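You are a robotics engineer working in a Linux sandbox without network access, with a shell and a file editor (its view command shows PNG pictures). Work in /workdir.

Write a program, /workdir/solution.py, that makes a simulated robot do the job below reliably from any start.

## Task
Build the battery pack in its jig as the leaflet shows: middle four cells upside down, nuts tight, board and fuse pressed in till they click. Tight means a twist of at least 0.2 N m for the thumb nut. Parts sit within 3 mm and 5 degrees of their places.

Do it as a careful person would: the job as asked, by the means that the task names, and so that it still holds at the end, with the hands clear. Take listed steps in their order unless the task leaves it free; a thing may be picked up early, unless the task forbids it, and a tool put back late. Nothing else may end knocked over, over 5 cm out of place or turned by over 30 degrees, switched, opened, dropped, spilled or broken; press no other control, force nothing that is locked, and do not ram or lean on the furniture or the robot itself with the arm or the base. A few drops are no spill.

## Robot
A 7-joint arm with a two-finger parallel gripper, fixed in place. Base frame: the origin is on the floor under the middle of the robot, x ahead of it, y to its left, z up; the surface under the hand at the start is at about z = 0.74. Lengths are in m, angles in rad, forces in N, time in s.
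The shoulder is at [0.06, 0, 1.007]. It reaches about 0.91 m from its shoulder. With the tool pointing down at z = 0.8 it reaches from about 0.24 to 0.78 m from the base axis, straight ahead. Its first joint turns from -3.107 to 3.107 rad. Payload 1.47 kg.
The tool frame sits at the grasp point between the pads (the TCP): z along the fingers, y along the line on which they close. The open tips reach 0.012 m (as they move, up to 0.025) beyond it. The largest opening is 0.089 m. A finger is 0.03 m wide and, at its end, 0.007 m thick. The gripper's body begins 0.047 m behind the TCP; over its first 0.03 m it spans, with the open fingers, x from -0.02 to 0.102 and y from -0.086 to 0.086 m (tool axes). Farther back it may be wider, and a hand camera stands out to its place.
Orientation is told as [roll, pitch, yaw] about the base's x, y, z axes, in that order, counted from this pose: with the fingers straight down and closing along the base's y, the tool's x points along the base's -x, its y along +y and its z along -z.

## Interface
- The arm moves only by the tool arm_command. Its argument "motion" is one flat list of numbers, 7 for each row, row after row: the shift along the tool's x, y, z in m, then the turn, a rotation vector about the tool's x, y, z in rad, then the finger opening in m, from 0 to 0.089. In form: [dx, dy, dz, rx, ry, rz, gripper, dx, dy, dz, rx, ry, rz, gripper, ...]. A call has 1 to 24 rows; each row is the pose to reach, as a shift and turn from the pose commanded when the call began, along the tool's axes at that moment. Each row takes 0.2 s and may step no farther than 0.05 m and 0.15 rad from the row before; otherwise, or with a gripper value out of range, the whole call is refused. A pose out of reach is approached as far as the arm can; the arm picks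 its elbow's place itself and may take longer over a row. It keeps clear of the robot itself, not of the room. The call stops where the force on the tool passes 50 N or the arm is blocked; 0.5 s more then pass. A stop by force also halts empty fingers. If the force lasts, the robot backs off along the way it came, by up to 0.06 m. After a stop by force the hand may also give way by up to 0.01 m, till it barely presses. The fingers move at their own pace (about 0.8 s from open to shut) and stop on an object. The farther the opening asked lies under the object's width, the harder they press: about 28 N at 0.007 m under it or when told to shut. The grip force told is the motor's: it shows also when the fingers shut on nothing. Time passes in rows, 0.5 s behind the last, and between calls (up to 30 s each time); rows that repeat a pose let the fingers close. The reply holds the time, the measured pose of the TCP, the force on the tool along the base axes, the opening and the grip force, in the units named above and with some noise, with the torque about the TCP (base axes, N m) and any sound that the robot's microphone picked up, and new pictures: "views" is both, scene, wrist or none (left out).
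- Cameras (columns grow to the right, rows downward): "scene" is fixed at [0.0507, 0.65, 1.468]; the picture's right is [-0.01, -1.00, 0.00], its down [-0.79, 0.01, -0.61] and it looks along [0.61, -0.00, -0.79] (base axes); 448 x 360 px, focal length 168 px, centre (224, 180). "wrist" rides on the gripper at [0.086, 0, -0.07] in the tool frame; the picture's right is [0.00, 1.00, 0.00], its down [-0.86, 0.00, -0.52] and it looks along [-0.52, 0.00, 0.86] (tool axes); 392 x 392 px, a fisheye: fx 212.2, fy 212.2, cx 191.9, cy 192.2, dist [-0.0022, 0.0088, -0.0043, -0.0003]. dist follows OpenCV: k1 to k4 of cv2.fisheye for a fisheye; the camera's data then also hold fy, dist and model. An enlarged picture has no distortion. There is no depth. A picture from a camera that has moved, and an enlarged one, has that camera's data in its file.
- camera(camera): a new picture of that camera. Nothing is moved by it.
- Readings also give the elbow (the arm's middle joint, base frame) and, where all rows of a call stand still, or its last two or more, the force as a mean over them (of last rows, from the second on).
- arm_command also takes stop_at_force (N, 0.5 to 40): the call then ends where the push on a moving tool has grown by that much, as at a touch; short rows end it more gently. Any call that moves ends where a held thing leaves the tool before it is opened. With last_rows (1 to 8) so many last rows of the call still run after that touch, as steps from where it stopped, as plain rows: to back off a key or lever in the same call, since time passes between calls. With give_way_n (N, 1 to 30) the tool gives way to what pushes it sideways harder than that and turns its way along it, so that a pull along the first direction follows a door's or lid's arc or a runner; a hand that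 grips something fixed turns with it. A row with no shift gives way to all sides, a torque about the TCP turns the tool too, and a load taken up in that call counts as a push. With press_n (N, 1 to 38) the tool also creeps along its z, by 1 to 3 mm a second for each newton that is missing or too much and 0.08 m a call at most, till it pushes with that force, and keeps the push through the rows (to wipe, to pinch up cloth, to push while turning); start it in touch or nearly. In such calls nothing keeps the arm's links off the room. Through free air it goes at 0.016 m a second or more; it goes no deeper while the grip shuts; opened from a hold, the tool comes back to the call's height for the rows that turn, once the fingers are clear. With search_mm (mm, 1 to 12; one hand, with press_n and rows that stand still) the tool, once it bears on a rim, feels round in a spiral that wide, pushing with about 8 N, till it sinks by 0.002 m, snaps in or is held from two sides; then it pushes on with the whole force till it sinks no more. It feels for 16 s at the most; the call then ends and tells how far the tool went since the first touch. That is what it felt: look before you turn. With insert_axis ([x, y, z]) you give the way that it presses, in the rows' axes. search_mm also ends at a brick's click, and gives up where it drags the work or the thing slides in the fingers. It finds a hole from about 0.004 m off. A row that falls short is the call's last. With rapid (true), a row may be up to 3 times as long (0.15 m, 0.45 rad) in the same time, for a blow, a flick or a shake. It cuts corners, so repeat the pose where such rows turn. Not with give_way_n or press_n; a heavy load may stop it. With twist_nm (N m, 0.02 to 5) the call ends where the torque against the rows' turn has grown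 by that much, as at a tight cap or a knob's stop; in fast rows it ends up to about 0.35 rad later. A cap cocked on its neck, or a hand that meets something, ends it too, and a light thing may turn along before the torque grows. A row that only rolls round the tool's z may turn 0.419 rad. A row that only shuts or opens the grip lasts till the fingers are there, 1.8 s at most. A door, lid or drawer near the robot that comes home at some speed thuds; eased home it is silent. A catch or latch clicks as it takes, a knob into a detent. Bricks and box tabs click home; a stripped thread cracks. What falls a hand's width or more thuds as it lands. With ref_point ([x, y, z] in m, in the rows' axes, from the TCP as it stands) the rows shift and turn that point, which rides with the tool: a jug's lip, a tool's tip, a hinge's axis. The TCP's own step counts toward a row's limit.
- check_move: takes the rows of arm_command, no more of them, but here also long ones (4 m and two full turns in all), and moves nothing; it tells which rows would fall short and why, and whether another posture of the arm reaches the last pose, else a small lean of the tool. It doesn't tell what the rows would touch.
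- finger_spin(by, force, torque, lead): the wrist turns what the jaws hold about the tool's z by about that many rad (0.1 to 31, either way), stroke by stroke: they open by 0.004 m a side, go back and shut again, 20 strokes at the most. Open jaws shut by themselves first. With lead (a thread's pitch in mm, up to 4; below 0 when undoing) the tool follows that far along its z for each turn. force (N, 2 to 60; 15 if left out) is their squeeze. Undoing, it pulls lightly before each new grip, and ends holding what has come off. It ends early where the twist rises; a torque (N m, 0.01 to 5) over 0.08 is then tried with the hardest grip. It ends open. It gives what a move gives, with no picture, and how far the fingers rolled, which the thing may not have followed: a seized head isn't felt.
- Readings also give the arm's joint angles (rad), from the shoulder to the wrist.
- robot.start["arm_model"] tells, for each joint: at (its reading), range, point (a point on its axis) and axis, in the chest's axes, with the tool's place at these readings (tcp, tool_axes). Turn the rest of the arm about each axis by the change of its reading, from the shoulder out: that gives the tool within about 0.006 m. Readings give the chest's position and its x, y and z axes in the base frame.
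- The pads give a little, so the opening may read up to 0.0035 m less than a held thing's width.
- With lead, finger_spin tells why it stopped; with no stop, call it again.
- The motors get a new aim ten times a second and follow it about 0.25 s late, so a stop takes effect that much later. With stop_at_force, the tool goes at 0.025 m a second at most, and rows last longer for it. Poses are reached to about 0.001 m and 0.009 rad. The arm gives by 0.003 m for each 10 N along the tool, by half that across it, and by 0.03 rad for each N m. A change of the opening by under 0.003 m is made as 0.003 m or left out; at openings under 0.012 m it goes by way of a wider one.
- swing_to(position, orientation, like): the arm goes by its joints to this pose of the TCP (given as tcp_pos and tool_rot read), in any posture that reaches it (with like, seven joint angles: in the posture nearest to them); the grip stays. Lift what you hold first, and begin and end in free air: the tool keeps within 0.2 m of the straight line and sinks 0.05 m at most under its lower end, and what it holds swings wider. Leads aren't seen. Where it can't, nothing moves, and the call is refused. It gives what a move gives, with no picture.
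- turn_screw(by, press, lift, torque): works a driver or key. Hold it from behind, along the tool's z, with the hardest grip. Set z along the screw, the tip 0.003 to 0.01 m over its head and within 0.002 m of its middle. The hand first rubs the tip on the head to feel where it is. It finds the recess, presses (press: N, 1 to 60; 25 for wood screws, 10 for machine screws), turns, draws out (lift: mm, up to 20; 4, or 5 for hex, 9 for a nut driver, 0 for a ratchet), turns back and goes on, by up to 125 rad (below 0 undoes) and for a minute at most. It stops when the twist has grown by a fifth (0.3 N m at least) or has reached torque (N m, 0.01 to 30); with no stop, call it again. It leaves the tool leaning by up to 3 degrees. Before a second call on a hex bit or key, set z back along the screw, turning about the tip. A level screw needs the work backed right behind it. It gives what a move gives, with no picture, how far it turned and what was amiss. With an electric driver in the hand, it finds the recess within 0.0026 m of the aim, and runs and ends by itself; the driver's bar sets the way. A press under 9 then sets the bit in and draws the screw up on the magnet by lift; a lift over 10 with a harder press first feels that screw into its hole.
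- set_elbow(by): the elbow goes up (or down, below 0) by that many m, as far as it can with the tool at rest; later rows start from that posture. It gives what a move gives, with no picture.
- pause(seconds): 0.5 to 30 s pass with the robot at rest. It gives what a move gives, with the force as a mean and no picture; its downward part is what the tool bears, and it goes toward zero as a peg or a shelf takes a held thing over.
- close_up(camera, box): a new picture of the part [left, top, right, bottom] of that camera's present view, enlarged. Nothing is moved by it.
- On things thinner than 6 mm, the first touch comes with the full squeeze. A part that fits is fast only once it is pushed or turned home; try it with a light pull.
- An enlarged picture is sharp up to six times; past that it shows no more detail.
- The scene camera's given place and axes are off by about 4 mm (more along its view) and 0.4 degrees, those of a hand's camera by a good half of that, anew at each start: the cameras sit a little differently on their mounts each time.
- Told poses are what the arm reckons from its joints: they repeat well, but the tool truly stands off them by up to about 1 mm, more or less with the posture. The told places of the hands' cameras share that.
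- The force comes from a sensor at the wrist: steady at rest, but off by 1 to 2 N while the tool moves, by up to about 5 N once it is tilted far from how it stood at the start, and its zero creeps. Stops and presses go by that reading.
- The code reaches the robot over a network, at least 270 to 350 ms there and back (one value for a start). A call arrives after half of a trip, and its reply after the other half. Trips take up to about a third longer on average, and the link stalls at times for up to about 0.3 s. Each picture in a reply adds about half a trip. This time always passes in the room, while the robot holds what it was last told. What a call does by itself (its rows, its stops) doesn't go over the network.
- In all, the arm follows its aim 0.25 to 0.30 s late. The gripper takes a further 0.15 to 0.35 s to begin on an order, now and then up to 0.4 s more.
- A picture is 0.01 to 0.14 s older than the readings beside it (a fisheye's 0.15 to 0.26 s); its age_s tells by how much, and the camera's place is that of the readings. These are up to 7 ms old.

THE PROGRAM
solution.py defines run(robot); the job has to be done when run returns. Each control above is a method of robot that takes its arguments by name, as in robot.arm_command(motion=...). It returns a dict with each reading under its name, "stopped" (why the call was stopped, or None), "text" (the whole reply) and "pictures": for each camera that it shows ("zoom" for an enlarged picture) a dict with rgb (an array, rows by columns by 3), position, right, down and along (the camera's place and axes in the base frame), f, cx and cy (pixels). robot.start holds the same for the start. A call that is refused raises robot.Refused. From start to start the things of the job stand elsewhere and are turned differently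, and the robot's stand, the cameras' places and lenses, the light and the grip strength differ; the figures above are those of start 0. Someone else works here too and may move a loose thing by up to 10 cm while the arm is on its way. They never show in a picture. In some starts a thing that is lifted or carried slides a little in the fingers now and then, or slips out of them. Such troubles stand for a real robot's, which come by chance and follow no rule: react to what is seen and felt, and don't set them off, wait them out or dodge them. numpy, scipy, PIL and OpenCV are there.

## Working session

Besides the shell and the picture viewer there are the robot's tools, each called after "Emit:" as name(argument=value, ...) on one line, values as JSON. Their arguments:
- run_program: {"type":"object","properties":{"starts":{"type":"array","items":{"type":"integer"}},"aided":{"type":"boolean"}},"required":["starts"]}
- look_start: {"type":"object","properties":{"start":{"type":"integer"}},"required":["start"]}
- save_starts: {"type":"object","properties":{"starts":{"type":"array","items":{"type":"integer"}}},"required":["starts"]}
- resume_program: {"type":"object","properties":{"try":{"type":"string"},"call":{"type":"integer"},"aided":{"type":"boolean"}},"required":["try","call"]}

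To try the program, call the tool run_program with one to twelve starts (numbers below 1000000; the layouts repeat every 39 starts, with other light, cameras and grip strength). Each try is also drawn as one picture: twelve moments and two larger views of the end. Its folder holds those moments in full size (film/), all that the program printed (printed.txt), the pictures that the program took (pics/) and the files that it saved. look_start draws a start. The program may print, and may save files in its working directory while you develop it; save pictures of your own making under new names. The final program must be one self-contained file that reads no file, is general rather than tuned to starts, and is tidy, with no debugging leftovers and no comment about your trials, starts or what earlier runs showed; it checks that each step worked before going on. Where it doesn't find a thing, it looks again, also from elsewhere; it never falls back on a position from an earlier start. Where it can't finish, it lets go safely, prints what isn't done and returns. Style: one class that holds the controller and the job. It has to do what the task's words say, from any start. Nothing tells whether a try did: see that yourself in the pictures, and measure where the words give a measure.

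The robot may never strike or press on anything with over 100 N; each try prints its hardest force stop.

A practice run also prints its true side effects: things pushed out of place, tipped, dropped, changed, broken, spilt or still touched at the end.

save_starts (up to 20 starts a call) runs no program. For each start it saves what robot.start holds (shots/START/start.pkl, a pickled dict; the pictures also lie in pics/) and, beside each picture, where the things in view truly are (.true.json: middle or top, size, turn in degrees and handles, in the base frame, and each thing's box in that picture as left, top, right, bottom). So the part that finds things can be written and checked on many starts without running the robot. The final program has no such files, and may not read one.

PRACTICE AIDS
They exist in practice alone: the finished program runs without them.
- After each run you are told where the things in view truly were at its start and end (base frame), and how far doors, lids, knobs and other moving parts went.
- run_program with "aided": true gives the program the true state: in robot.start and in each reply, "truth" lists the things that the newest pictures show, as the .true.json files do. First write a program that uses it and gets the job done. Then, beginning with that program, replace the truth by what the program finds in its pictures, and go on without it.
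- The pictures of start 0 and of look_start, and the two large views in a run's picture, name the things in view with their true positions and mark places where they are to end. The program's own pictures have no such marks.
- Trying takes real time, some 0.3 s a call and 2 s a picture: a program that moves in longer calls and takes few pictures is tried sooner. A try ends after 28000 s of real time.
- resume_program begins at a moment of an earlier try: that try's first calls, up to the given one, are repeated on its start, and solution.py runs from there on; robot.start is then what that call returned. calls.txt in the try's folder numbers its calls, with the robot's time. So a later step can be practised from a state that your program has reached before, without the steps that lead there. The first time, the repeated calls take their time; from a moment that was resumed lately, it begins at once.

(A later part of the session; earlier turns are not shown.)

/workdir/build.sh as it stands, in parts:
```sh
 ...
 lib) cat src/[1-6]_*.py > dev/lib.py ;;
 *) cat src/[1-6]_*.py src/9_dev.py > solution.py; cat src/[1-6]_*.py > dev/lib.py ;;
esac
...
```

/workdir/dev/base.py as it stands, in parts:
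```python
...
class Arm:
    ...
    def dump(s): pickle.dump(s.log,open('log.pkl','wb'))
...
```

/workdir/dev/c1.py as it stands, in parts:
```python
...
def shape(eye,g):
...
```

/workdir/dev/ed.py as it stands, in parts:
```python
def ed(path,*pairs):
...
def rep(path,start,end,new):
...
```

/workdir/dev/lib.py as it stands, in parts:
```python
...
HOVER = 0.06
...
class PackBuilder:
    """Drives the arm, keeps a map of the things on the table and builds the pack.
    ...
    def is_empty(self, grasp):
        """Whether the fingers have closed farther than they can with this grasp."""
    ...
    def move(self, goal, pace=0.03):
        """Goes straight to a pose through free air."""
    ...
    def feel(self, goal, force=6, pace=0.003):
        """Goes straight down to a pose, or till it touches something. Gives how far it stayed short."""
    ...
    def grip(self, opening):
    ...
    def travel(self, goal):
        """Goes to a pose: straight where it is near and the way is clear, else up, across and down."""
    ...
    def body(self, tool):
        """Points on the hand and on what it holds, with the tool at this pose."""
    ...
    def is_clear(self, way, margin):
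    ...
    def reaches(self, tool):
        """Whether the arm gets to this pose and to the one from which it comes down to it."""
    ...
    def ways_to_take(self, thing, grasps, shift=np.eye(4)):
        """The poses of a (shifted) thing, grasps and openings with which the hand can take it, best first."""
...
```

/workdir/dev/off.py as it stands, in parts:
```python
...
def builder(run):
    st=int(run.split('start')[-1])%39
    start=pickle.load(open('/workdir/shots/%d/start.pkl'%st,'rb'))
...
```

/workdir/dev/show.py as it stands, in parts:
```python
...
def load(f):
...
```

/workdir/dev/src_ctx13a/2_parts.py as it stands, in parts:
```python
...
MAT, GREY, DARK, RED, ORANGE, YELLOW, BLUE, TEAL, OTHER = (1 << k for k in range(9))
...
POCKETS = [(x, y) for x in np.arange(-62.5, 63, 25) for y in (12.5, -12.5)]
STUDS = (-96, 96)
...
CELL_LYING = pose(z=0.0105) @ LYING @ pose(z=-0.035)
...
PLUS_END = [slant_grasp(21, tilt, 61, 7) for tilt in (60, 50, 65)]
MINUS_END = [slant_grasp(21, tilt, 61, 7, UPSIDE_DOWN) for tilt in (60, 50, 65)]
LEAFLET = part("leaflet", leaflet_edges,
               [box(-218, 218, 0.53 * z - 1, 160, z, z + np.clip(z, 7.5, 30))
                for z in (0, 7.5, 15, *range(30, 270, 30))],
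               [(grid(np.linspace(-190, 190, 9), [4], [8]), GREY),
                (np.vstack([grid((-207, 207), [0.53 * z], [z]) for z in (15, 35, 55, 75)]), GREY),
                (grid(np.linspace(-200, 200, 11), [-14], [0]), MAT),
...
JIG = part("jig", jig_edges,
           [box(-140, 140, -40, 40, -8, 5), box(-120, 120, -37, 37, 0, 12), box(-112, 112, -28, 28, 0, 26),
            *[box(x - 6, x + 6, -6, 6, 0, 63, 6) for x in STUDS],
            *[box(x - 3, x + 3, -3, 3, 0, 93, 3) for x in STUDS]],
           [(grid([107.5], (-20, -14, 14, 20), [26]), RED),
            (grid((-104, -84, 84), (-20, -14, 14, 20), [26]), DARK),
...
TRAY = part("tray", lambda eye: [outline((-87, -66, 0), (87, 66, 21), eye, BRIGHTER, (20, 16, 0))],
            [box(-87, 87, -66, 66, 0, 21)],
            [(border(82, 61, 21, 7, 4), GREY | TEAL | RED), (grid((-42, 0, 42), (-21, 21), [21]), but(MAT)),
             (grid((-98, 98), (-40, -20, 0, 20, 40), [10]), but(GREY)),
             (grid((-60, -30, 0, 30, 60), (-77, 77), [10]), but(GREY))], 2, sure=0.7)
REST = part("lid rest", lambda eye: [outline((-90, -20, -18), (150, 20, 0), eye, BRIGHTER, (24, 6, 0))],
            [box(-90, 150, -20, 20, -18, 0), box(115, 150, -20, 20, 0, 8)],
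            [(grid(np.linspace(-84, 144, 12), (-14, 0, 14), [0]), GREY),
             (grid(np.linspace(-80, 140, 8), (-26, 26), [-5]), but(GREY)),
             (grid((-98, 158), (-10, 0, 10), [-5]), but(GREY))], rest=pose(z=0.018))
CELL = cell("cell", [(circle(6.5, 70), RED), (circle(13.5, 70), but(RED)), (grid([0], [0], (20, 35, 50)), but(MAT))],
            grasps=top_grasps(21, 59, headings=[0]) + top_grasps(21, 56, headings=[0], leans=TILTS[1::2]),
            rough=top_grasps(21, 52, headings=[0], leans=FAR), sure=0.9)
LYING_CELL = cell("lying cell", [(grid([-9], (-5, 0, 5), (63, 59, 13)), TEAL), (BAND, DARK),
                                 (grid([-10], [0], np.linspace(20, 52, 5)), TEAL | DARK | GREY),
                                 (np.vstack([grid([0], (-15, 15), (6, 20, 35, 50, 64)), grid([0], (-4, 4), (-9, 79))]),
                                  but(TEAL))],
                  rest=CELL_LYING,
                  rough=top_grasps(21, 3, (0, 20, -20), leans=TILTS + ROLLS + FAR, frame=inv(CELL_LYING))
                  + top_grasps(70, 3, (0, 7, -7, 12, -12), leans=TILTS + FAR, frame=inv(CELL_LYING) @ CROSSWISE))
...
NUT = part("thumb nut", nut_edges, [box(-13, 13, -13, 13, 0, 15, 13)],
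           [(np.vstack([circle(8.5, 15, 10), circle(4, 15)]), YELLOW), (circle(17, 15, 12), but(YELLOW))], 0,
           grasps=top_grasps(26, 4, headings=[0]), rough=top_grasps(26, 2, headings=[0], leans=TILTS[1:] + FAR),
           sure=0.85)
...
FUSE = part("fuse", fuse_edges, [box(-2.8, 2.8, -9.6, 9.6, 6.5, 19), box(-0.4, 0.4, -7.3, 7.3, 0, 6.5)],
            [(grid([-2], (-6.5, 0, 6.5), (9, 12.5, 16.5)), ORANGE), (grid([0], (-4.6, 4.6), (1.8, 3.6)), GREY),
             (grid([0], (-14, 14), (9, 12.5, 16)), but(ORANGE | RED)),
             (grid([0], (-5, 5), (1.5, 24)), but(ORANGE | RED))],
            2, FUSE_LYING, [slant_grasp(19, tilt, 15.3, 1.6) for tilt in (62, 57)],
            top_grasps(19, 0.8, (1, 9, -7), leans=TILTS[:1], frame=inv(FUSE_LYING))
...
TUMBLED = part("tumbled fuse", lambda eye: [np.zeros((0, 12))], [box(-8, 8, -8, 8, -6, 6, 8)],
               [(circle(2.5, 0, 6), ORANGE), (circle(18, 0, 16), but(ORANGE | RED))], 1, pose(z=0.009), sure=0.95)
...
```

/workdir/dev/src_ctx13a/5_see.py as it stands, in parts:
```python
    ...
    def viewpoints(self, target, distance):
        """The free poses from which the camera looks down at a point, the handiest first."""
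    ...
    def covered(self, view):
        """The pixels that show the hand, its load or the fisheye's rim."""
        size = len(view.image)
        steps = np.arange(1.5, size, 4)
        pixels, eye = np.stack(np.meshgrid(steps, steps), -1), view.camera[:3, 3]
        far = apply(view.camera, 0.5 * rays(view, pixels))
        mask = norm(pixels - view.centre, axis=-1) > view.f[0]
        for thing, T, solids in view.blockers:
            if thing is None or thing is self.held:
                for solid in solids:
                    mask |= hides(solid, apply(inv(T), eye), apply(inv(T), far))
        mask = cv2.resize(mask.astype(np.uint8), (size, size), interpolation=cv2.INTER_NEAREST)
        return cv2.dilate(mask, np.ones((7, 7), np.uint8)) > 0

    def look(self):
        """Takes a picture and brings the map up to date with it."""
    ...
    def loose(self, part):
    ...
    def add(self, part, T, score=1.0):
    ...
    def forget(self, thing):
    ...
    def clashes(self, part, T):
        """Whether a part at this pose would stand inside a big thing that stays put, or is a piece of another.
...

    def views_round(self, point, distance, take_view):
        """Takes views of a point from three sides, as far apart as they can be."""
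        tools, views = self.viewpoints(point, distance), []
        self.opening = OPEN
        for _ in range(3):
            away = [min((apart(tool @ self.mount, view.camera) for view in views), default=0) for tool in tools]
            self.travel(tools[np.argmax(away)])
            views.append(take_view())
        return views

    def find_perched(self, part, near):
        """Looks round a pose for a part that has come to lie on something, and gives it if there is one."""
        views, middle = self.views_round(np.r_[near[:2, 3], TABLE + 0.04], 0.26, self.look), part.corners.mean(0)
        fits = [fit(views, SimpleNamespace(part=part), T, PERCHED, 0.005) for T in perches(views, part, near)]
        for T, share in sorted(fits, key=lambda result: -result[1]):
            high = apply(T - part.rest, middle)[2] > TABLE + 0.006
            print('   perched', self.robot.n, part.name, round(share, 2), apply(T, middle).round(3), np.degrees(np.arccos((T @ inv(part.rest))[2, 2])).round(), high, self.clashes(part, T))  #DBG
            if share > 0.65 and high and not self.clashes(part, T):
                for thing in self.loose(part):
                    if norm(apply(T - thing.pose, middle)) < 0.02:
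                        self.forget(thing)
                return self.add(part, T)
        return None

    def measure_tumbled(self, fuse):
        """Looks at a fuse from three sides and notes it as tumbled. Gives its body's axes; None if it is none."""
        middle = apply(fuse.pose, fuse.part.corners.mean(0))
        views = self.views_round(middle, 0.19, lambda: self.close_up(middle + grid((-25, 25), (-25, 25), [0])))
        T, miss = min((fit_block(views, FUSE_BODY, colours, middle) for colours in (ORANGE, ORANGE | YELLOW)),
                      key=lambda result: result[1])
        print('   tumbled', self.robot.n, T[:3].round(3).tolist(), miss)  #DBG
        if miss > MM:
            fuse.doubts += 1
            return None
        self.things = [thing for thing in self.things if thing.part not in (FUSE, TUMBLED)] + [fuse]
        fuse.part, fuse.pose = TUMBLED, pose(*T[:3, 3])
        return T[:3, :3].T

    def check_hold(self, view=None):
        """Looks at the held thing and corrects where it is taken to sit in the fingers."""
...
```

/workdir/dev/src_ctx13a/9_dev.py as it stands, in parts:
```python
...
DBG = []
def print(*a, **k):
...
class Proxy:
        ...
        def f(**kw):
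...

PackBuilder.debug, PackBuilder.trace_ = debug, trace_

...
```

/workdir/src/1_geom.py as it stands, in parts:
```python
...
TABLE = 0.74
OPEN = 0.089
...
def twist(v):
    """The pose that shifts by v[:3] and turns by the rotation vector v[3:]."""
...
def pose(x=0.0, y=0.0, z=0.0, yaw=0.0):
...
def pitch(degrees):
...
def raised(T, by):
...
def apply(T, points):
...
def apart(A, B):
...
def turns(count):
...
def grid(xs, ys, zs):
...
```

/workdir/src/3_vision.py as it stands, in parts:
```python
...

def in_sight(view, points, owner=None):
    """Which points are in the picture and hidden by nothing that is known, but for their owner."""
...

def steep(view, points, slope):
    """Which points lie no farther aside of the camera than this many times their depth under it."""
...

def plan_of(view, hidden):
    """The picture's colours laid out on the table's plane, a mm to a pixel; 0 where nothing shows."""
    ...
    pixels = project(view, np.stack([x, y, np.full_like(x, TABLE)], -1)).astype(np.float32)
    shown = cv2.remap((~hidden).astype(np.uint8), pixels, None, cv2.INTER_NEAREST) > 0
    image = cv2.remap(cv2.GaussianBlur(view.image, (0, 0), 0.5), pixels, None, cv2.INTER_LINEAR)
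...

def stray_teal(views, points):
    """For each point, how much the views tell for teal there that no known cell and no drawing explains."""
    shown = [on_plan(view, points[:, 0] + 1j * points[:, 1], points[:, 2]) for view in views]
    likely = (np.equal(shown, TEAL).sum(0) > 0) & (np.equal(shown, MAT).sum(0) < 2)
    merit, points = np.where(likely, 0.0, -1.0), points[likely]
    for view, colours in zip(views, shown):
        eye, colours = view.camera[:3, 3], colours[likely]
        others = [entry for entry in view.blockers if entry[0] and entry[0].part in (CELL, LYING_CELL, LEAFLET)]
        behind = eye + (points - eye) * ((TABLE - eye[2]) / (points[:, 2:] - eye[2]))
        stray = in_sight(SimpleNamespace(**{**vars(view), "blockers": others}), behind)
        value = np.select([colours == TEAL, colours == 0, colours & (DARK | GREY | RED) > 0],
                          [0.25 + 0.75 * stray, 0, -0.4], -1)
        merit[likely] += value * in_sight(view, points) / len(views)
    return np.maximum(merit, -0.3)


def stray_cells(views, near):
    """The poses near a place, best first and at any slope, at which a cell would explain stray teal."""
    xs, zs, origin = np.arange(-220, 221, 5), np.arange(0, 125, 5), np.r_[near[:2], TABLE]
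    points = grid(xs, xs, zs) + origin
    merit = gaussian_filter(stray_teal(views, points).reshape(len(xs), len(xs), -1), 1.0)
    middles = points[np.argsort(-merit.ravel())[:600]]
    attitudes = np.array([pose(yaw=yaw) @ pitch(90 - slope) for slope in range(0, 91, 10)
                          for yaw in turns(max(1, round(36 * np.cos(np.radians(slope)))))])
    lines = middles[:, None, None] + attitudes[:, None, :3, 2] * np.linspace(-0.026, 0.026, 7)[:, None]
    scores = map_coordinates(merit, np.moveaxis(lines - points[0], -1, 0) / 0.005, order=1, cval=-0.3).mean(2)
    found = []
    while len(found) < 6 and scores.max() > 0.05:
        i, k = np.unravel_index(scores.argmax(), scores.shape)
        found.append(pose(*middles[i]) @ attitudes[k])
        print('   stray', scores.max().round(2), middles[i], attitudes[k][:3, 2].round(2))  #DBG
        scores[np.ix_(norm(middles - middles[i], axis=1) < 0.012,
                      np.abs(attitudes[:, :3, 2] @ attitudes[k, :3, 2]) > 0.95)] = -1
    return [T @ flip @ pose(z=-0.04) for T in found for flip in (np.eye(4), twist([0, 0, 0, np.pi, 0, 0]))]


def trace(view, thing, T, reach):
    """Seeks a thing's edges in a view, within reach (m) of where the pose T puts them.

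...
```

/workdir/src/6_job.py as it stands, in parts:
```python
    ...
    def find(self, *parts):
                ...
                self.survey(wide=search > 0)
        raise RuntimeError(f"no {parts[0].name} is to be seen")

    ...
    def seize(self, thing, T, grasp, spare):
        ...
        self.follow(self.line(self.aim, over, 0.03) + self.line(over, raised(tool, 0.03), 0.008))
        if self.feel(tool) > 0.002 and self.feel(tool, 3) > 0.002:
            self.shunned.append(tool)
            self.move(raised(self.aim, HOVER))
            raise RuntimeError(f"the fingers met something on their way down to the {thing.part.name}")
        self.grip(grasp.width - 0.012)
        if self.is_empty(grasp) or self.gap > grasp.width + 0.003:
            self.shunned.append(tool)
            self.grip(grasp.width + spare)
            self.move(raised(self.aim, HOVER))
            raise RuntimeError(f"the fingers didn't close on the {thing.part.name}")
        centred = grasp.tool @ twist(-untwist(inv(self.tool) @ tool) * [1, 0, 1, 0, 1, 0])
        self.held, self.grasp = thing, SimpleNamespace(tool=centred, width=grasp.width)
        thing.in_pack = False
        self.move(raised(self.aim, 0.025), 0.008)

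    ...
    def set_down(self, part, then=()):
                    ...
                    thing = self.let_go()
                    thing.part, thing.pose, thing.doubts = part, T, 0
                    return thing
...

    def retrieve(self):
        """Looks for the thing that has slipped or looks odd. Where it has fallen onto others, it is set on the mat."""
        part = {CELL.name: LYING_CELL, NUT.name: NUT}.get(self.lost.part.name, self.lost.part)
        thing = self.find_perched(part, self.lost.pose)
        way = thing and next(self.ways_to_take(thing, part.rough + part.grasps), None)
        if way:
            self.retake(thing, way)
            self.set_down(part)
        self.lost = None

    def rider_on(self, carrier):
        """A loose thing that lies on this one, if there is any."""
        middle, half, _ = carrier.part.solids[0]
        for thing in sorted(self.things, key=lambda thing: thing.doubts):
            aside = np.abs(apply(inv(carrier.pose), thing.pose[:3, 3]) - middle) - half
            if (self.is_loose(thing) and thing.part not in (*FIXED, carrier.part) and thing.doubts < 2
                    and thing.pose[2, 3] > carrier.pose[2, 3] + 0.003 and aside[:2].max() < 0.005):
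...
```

```bash
cd /workdir/dev; sed -i "s|st=int(run.split('start')\[-1\])%39|st=int(run.split('start')[-1])%39%20|" off.py; python3 t_stray.py
```

```text
   stray 0.5 [0.47  0.455 0.765] [-0.38 -0.32  0.87]
   stray 0.44 [0.47  0.455 0.765] [-0.6  -0.48  0.64]
   stray 0.42 [0.465 0.45  0.77 ] [-0.17  0.    0.98]
   stray 0.41 [0.465 0.45  0.775] [-0.5  -0.41  0.77]
   stray 0.41 [0.47  0.455 0.765] [-0.22 -0.61  0.77]
   stray 0.39 [0.47  0.455 0.765] [-0.5   0.    0.87]
0.4401068687438965
0.39 [0.47  0.456 0.762] [-0.428 -0.325  0.843]
0.67 [0.465 0.452 0.773] [ 0.457  0.382 -0.803]
0.36 [0.472 0.458 0.762] [-0.534 -0.503  0.68 ]
0.72 [0.465 0.452 0.771] [ 0.491  0.457 -0.741]
0.26 [0.465 0.45  0.766] [-0.189 -0.009  0.982]
0.27 [0.463 0.45  0.776] [ 0.203  0.018 -0.979]
0.63 [0.464 0.452 0.774] [-0.48  -0.413  0.774]
0.92 [0.464 0.452 0.774] [ 0.474  0.413 -0.778]
0.19 [0.471 0.458 0.762] [-0.21  -0.635  0.743]
0.18 [0.468 0.45  0.771] [ 0.268  0.603 -0.752]
0.13 [0.471 0.454 0.761] [-0.492 -0.011  0.87 ]
0.15 [0.467 0.456 0.771] [ 0.452  0.018 -0.892]
0.9754903316497803
   stray 0.41 [0.47  0.455 0.77 ] [-0.38 -0.32  0.87]
   stray 0.38 [0.475 0.46  0.76 ] [-0.37 -0.53  0.77]
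   stray 0.35 [0.47  0.455 0.77 ] [-0.22 -0.61  0.77]
   stray 0.35 [0.475 0.46  0.76 ] [-0.59 -0.26  0.77]
   stray 0.35 [0.47  0.455 0.77 ] [-0.6  -0.48  0.64]
   stray 0.31 [0.465 0.45  0.78 ] [-0.5  -0.41  0.77]
0.3822751045227051
0.32 [0.47  0.457 0.767] [-0.416 -0.302  0.858]
0.34 [0.467 0.453 0.775] [ 0.387  0.368 -0.845]
0.31 [0.475 0.46  0.756] [-0.349 -0.501  0.792]
0.4 [0.47  0.456 0.764] [ 0.381  0.496 -0.78 ]
0.19 [0.471 0.457 0.763] [-0.217 -0.633  0.743]
0.23 [0.468 0.45  0.772] [ 0.252  0.597 -0.762]
0.3 [0.475 0.46  0.757] [-0.583 -0.298  0.756]
0.35 [0.471 0.458 0.762] [ 0.553  0.333 -0.764]
0.26 [0.472 0.458 0.764] [-0.558 -0.485  0.674]
0.71 [0.465 0.452 0.771] [ 0.483  0.456 -0.747]
0.66 [0.464 0.452 0.774] [-0.48  -0.413  0.774]
0.91 [0.464 0.452 0.774] [ 0.474  0.414 -0.777]
0.7782385349273682
```

```bash
cd /workdir/dev; cat > e.py <<'EOF'
from ed import *
rep('3_vision.py','def in_sight(view, points, owner=None):','def steep(','''def hidden(blockers, eye, points):
    """Which points are hidden from the eye by these blockers, each a thing, its pose and its solids."""
    result = np.zeros(points.shape[:-1], bool)
    for _, T, solids in blockers:
        back = inv(T)
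        local_eye, local = apply(back, eye), apply(back, points)
        for solid in solids:
            result |= hides(solid, local_eye, local)
    return result


def in_sight(view, points, owner=None):
    """Which points are in the picture and hidden by nothing that is known, but for their owner."""
    others = [entry for entry in view.blockers if entry[0] is not owner or owner is None]
    return in_picture(view, points) & ~hidden(others, view.camera[:3, 3], points)


''')
ed('3_vision.py','def plan_of(view, hidden):','def plan_of(view, covered):','cv2.remap((~hidden).astype','cv2.remap((~covered).astype')
rep('3_vision.py','def stray_teal(views, points):','def trace(view','''def stray_teal(views, points):
    """For each point, how much the views speak for teal there that no drawing and no cell in its place explains."""
    shown = [on_plan(view, points[:, 0] + 1j * points[:, 1], points[:, 2]) for view in views]
    likely = (np.equal(shown, TEAL).sum(0) > 0) & (np.equal(shown, MAT).sum(0) < 2)
    merit, points = np.where(likely, 0.0, -1.0), points[likely]
    for view, colours in zip(views, shown):
        eye, colours = view.camera[:3, 3], colours[likely]
        known = [entry for entry in view.blockers if entry[0] and (entry[0].in_pack or entry[0].part is not LYING_CELL)]
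        behind = eye + (points - eye) * ((TABLE - eye[2]) / (points[:, 2:] - eye[2]))
        explained = hidden([entry for entry in known if entry[0].part in (CELL, LYING_CELL, LEAFLET)], eye, behind)
        value = np.select([colours == TEAL, colours == 0, colours & (DARK | GREY | RED) > 0],
                          [1 - 0.75 * explained, 0, -0.4], -1)
        merit[likely] += value * ~hidden(known, eye, points) / len(views)
    return np.maximum(merit, -0.3)


def stray_cells(views, near):
    """The poses near a point, best first and at any slope, at which a cell would explain stray teal."""
    xs = np.arange(-220, 221, 5)
    points = grid(xs, xs, np.arange(0, 125, 5)) + [*near[:2], TABLE]
    merit = gaussian_filter(stray_teal(views, points).reshape(len(xs), len(xs), -1), 1.0)
    middles = points[np.argsort(-merit.ravel())[:600]]
    attitudes = np.array([pose(yaw=yaw) @ pitch(90 - slope) for slope in range(0, 91, 10)
                          for yaw in turns(max(1, round(36 * np.cos(np.radians(slope)))))])
    lines = middles[:, None, None] + attitudes[:, None, :3, 2] * np.linspace(-0.026, 0.026, 7)[:, None]
    scores = map_coordinates(merit, np.moveaxis(lines - points[0], -1, 0) / 0.005, order=1, cval=-0.3).mean(2)
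    found = []
    while len(found) < 6 and scores.max() > 0.05:
        i, k = np.unravel_index(scores.argmax(), scores.shape)
        found.append(pose(*middles[i]) @ attitudes[k])
        print('   stray', scores.max().round(2), middles[i], attitudes[k][:3, 2].round(2))  #DBG
        scores[np.ix_(norm(middles - middles[i], axis=1) < 0.012,
                      np.abs(attitudes[:, :3, 2] @ attitudes[k, :3, 2]) > 0.95)] = -1
    return [T @ twist([0, 0, 0, flip, 0, 0]) @ pose(z=along)
            for T, flip, along in product(found, (0, np.pi), (-0.04, -0.033, -0.047))]


''')
rep('5_see.py','''        size = len(view.image)
        steps = np.arange(1.5, size, 4)''','    def look(self):','''        size = len(view.image)
        steps = np.arange(1.5, size, 4)
        pixels = np.stack(np.meshgrid(steps, steps), -1)
        near = [entry for entry in view.blockers if not entry[0] or entry[0] is self.held]
        mask = hidden(near, view.camera[:3, 3], apply(view.camera, 0.5 * rays(view, pixels)))
        mask |= norm(pixels - view.centre, axis=-1) > view.f[0]
        mask = cv2.resize(mask.astype(np.uint8), (size, size), interpolation=cv2.INTER_NEAREST)
        return cv2.dilate(mask, np.ones((7, 7), np.uint8)) > 0

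''')
rep('5_see.py','    def views_round(self','    def measure_tumbled(','''    def views_round(self, point, distance, take_view):
        """Takes views of a point from three sides, as far apart as they can be with the point in sight."""
        others = [(thing, thing.pose, thing.part.solids) for thing in self.things
                  if away_from(thing, point[None]) > 0.003]
        tools, views = self.viewpoints(point, distance), []
        tools = [tool for tool in tools if not hidden(others, (tool @ self.mount)[:3, 3], point[None])[0]] or tools
        self.opening = OPEN
        for _ in range(3):
            away = [min((apart(tool @ self.mount, view.camera) for view in views), default=0) for tool in tools]
            self.travel(tools[np.argmax(away)])
            views.append(take_view())
        return views

    def is_missing(self, part):
        """Whether the map has, beyond doubt, fewer of a part than the pack takes."""
        names = [part.name] + [CELL.name] * (part is LYING_CELL) + [TUMBLED.name] * (part is FUSE)
        count = sum(thing.part.name in names and not thing.doubts for thing in self.things)
        return count < {LYING_CELL.name: len(POCKETS), NUT.name: len(STUDS)}.get(part.name, 1)

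    def find_perched(self, part, near):
        """Looks round a pose for a part that has come to lie on or against something; gives it if there is one."""
        views, middle = self.views_round(np.r_[near[:2, 3], TABLE + 0.04], 0.26, self.look), part.corners.mean(0)
        guesses = stray_cells(views, near[:3, 3]) if part is LYING_CELL and self.is_missing(part) else []
        if guesses:
            views += self.views_round(apply(guesses[0], middle), 0.22, self.look)
            guesses = stray_cells(views, near[:3, 3])
        fits = [fit(views, SimpleNamespace(part=part), T, PERCHED, 0.005) for T in guesses + perches(views, part, near)]
        self.dump(views, part, near)  #DBG
        for T, share in sorted(fits, key=lambda result: -result[1]):
            high = apply(T - part.rest, middle)[2] > TABLE + 0.006
            print('   perched', self.robot.n, part.name, round(share, 2), apply(T, middle).round(3), T[:3, 2].round(2), high, self.clashes(part, T)) if share > 0.5 else 0  #DBG
            if share > 0.65 and high and not self.clashes(part, T):
                for thing in self.loose(part):
                    if norm(apply(T - thing.pose, middle)) < 0.02:
                        self.forget(thing)
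                return self.add(part, T @ pose(yaw=np.arctan2(-T[2, 1], -T[2, 0]) * (part is LYING_CELL)))
        return None

''')
rep('6_job.py','    def retrieve(self):','    def rider_on(','''    def retrieve(self):
        """Looks for the thing that has slipped or looks odd. Where it has fallen onto others, it is set on the mat."""
        part, thing = {CELL.name: LYING_CELL, NUT.name: NUT}.get(self.lost.part.name, self.lost.part), None
        for place in [self.lost.pose] + [big.pose for big in self.things if big.part in (JIG, TRAY, REST)]:
            thing = self.find_perched(part, place)
            if thing or not self.is_missing(part):
                break
        for kind in [part] + [CELL] * (part is LYING_CELL) if thing else ():
            way = next(self.ways_to_take(thing, kind.rough + kind.grasps), None)
            if way:
                self.retake(thing, way)
                self.set_down(kind)
                break
        self.lost = None

''')
ed('6_job.py','''        raise RuntimeError(f"no {parts[0].name} is to be seen")''','''        self.lost = SimpleNamespace(part=parts[0], pose=self.jig.pose)
        raise RuntimeError(f"no {parts[0].name} is to be seen")''',
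'''        if self.feel(tool) > 0.002 and self.feel(tool, 3) > 0.002:
            self.shunned.append(tool)
            self.move(raised(self.aim, HOVER))
            raise RuntimeError(f"the fingers met something on their way down to the {thing.part.name}")
        self.grip(grasp.width - 0.012)
        if self.is_empty(grasp) or self.gap > grasp.width + 0.003:
            self.shunned.append(tool)
            self.grip(grasp.width + spare)
            self.move(raised(self.aim, HOVER))
            raise RuntimeError(f"the fingers didn't close on the {thing.part.name}")
''','''        stopped = self.feel(tool) > 0.002 and self.feel(tool, 3) > 0.002
        if not stopped:
            self.grip(grasp.width - 0.012)
        if stopped or self.is_empty(grasp) or self.gap > grasp.width + 0.003:
            self.shunned.append(tool)
            if not thing.in_pack:
                self.lost, thing.doubts = thing, max(thing.doubts, 1)
            self.grip(grasp.width + spare)
            self.move(raised(self.aim, HOVER))
            raise RuntimeError(f"the fingers didn't {'get down to' if stopped else 'close on'} the {thing.part.name}")
''')
ed('2_parts.py','''                  rest=CELL_LYING,
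''','''                  rest=CELL_LYING, grasps=PLUS_END + MINUS_END,
''')
ed('9_dev.py','PackBuilder.debug, PackBuilder.trace_ = debug, trace_','''def dump(self, views, part, near):
    P = self.robot
    pack = lambda t: None if t is None else dict(vars(t), part=t.part.name)
    data = [dict(vars(v), image=(v.image * 255).astype(np.uint8), blockers=[(pack(t), T, s) for t, T, s in v.blockers]) for v in views]
    open(f'perch{P.n:04d}.bin', 'wb').write(zlib.compress(pickle.dumps((data, part.name, near, P.truth, [pack(t) for t in self.things]))))


PackBuilder.debug, PackBuilder.trace_, PackBuilder.dump = debug, trace_, dump''')
EOF
python3 e.py; cd ..; ./build.sh lib; cd dev; python3 t_stray.py | head -12; python3 - <<'EOF'
import json,glob
d=json.load(open(sorted(glob.glob('/workdir/shots/0/pics/*wrist.true.json')+glob.glob('/workdir/shots/0/*.true.json'))[0]))
d=d['things'] if isinstance(d,dict) else d
print([t for t in d if 'cell' in t['name']][:3])
EOF
```

```text
2193 solution.py
   stray 0.5 [0.47  0.455 0.765] [-0.38 -0.32  0.87]
   stray 0.44 [0.47  0.455 0.765] [-0.6  -0.48  0.64]
   stray 0.42 [0.465 0.45  0.77 ] [-0.17  0.    0.98]
   stray 0.41 [0.465 0.45  0.775] [-0.5  -0.41  0.77]
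   stray 0.41 [0.47  0.455 0.765] [-0.22 -0.61  0.77]
   stray 0.39 [0.47  0.455 0.765] [-0.5   0.    0.87]
0.38314056396484375
0.39 [0.47  0.456 0.762] [-0.428 -0.325  0.843]
0.59 [0.469 0.455 0.767] [-0.471 -0.403  0.785]
0.29 [0.474 0.459 0.756] [-0.43  -0.336  0.838]
0.67 [0.465 0.452 0.773] [ 0.457  0.382 -0.803]
0.35 [0.47  0.456 0.765] [ 0.437  0.346 -0.83 ]
[{'name': 'round cell', 'centre': [0.093, 0.596, 0.779], 'size': [0.021, 0.021, 0.07], 'yaw': -106.0, 'tilt': 0, 'foot_top_z': [0.744, 0.814], 'box': [320, 107, 351, 131]}, {'name': 'round cell', 'centre': [0.127, 0.572, 0.779], 'size': [0.021, 0.021, 0.07], 'yaw': -59.0, 'tilt': 0, 'foot_top_z': [0.744, 0.814], 'box': [305, 125, 335, 150]}, {'name': 'round cell', 'centre': [0.162, 0.547, 0.779], 'size': [0.021, 0.021, 0.07], 'yaw': -12.0, 'tilt': 0, 'foot_top_z': [0.744, 0.814], 'box': [290, 144, 317, 169]}]
```

```bash
cd /workdir/dev; cat > e.py <<'EOF'
from ed import *
ed('6_job.py','''        part, thing = {CELL.name: LYING_CELL, NUT.name: NUT}.get(self.lost.part.name, self.lost.part), None
        for place in [self.lost.pose] + [big.pose for big in self.things if big.part in (JIG, TRAY, REST)]:
            thing = self.find_perched(part, place)
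            if thing or not self.is_missing(part):
                break
''','''        lost, self.lost, thing = self.lost, None, None
        part = {CELL.name: LYING_CELL, NUT.name: NUT, TUMBLED.name: FUSE}.get(lost.part.name, lost.part)
        for place in [lost.pose] + [big.pose for big in self.things if big.part in (JIG, TRAY, REST)]:
            thing = self.find_perched(part, place)
            if thing or lost.doubts or not self.is_missing(part):
                break
''','''                self.set_down(kind)
                break
        self.lost = None
''','''                self.set_down(kind)
                break
''','SimpleNamespace(part=parts[0], pose=self.jig.pose)','SimpleNamespace(part=parts[0], pose=self.jig.pose, doubts=0)',
'''        thing.in_pack = False
        self.move(raised(self.aim, 0.025), 0.008)''','''        thing.in_pack, thing.doubts = False, 0
        self.move(raised(self.aim, 0.025), 0.008)''',
'thing.part, thing.pose, thing.doubts = part, T, 0','thing.part, thing.pose = part, T')
EOF
python3 e.py; cat > h12.py <<'EOF'
_put = PackBuilder.way_in
DONE = {}
def drop(self):
    opening = self.opening
    held, self.held = self.held, None
    self.grip(self.grasp.width + 0.006)
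    self.held = held
    self.grip(opening)
def way_in(self, target, most=0.02):
    part = self.held.part
    rng = np.random.default_rng(int(abs(self.jig.pose[0, 3]) * 1e7) + self.robot.n)
    n = sum(t.in_pack for t in self.things)
    if part in (CELL, LYING_CELL) and n not in DONE:
        DONE[n] = 1
        T = _put(self, target, most)[0]
        mode = rng.choice(['side', 'side', 'tray', 'tray', 'pocket'])
        height = rng.uniform(0.085, 0.12)
        if mode == 'side':
            place = apply(self.jig.pose, [rng.uniform(-0.12, 0.12), rng.choice([-1, 1]) * rng.uniform(0.025, 0.06), 0])
        elif mode == 'tray':
            place = apply(self.loose(TRAY)[0].pose, [rng.uniform(-0.09, 0.09), rng.uniform(-0.07, 0.07), 0])
        else:
            place = T[:3, 3] + rng.normal(0, 0.002, 3)
        T = pose(*place[:2], T[2, 3], rng.uniform(-0.3, 0.3)) @ pose(*-T[:3, 3]) @ T
        tool = T @ self.grasp.tool
        tool = raised(tool, TABLE + height - self.body(tool)[:, 2].min())
        if self.reaches(tool) and self.is_clear([tool], 0.004):
            self.travel(tool)
            print(' DROP', self.robot.n, mode, n, round(height, 3))
            drop(self)
    return _put(self, target, most)
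PackBuilder.way_in = way_in
hook = None
_print = print
def print(*a, **k):
    s = ' '.join(map(str, a))
    _print((' ' if 'slipped out' in s else '') + s)
EOF
cd ..; ./mk.py --last 12 --hook dev/h12.py
```

```text
ok 2313
```

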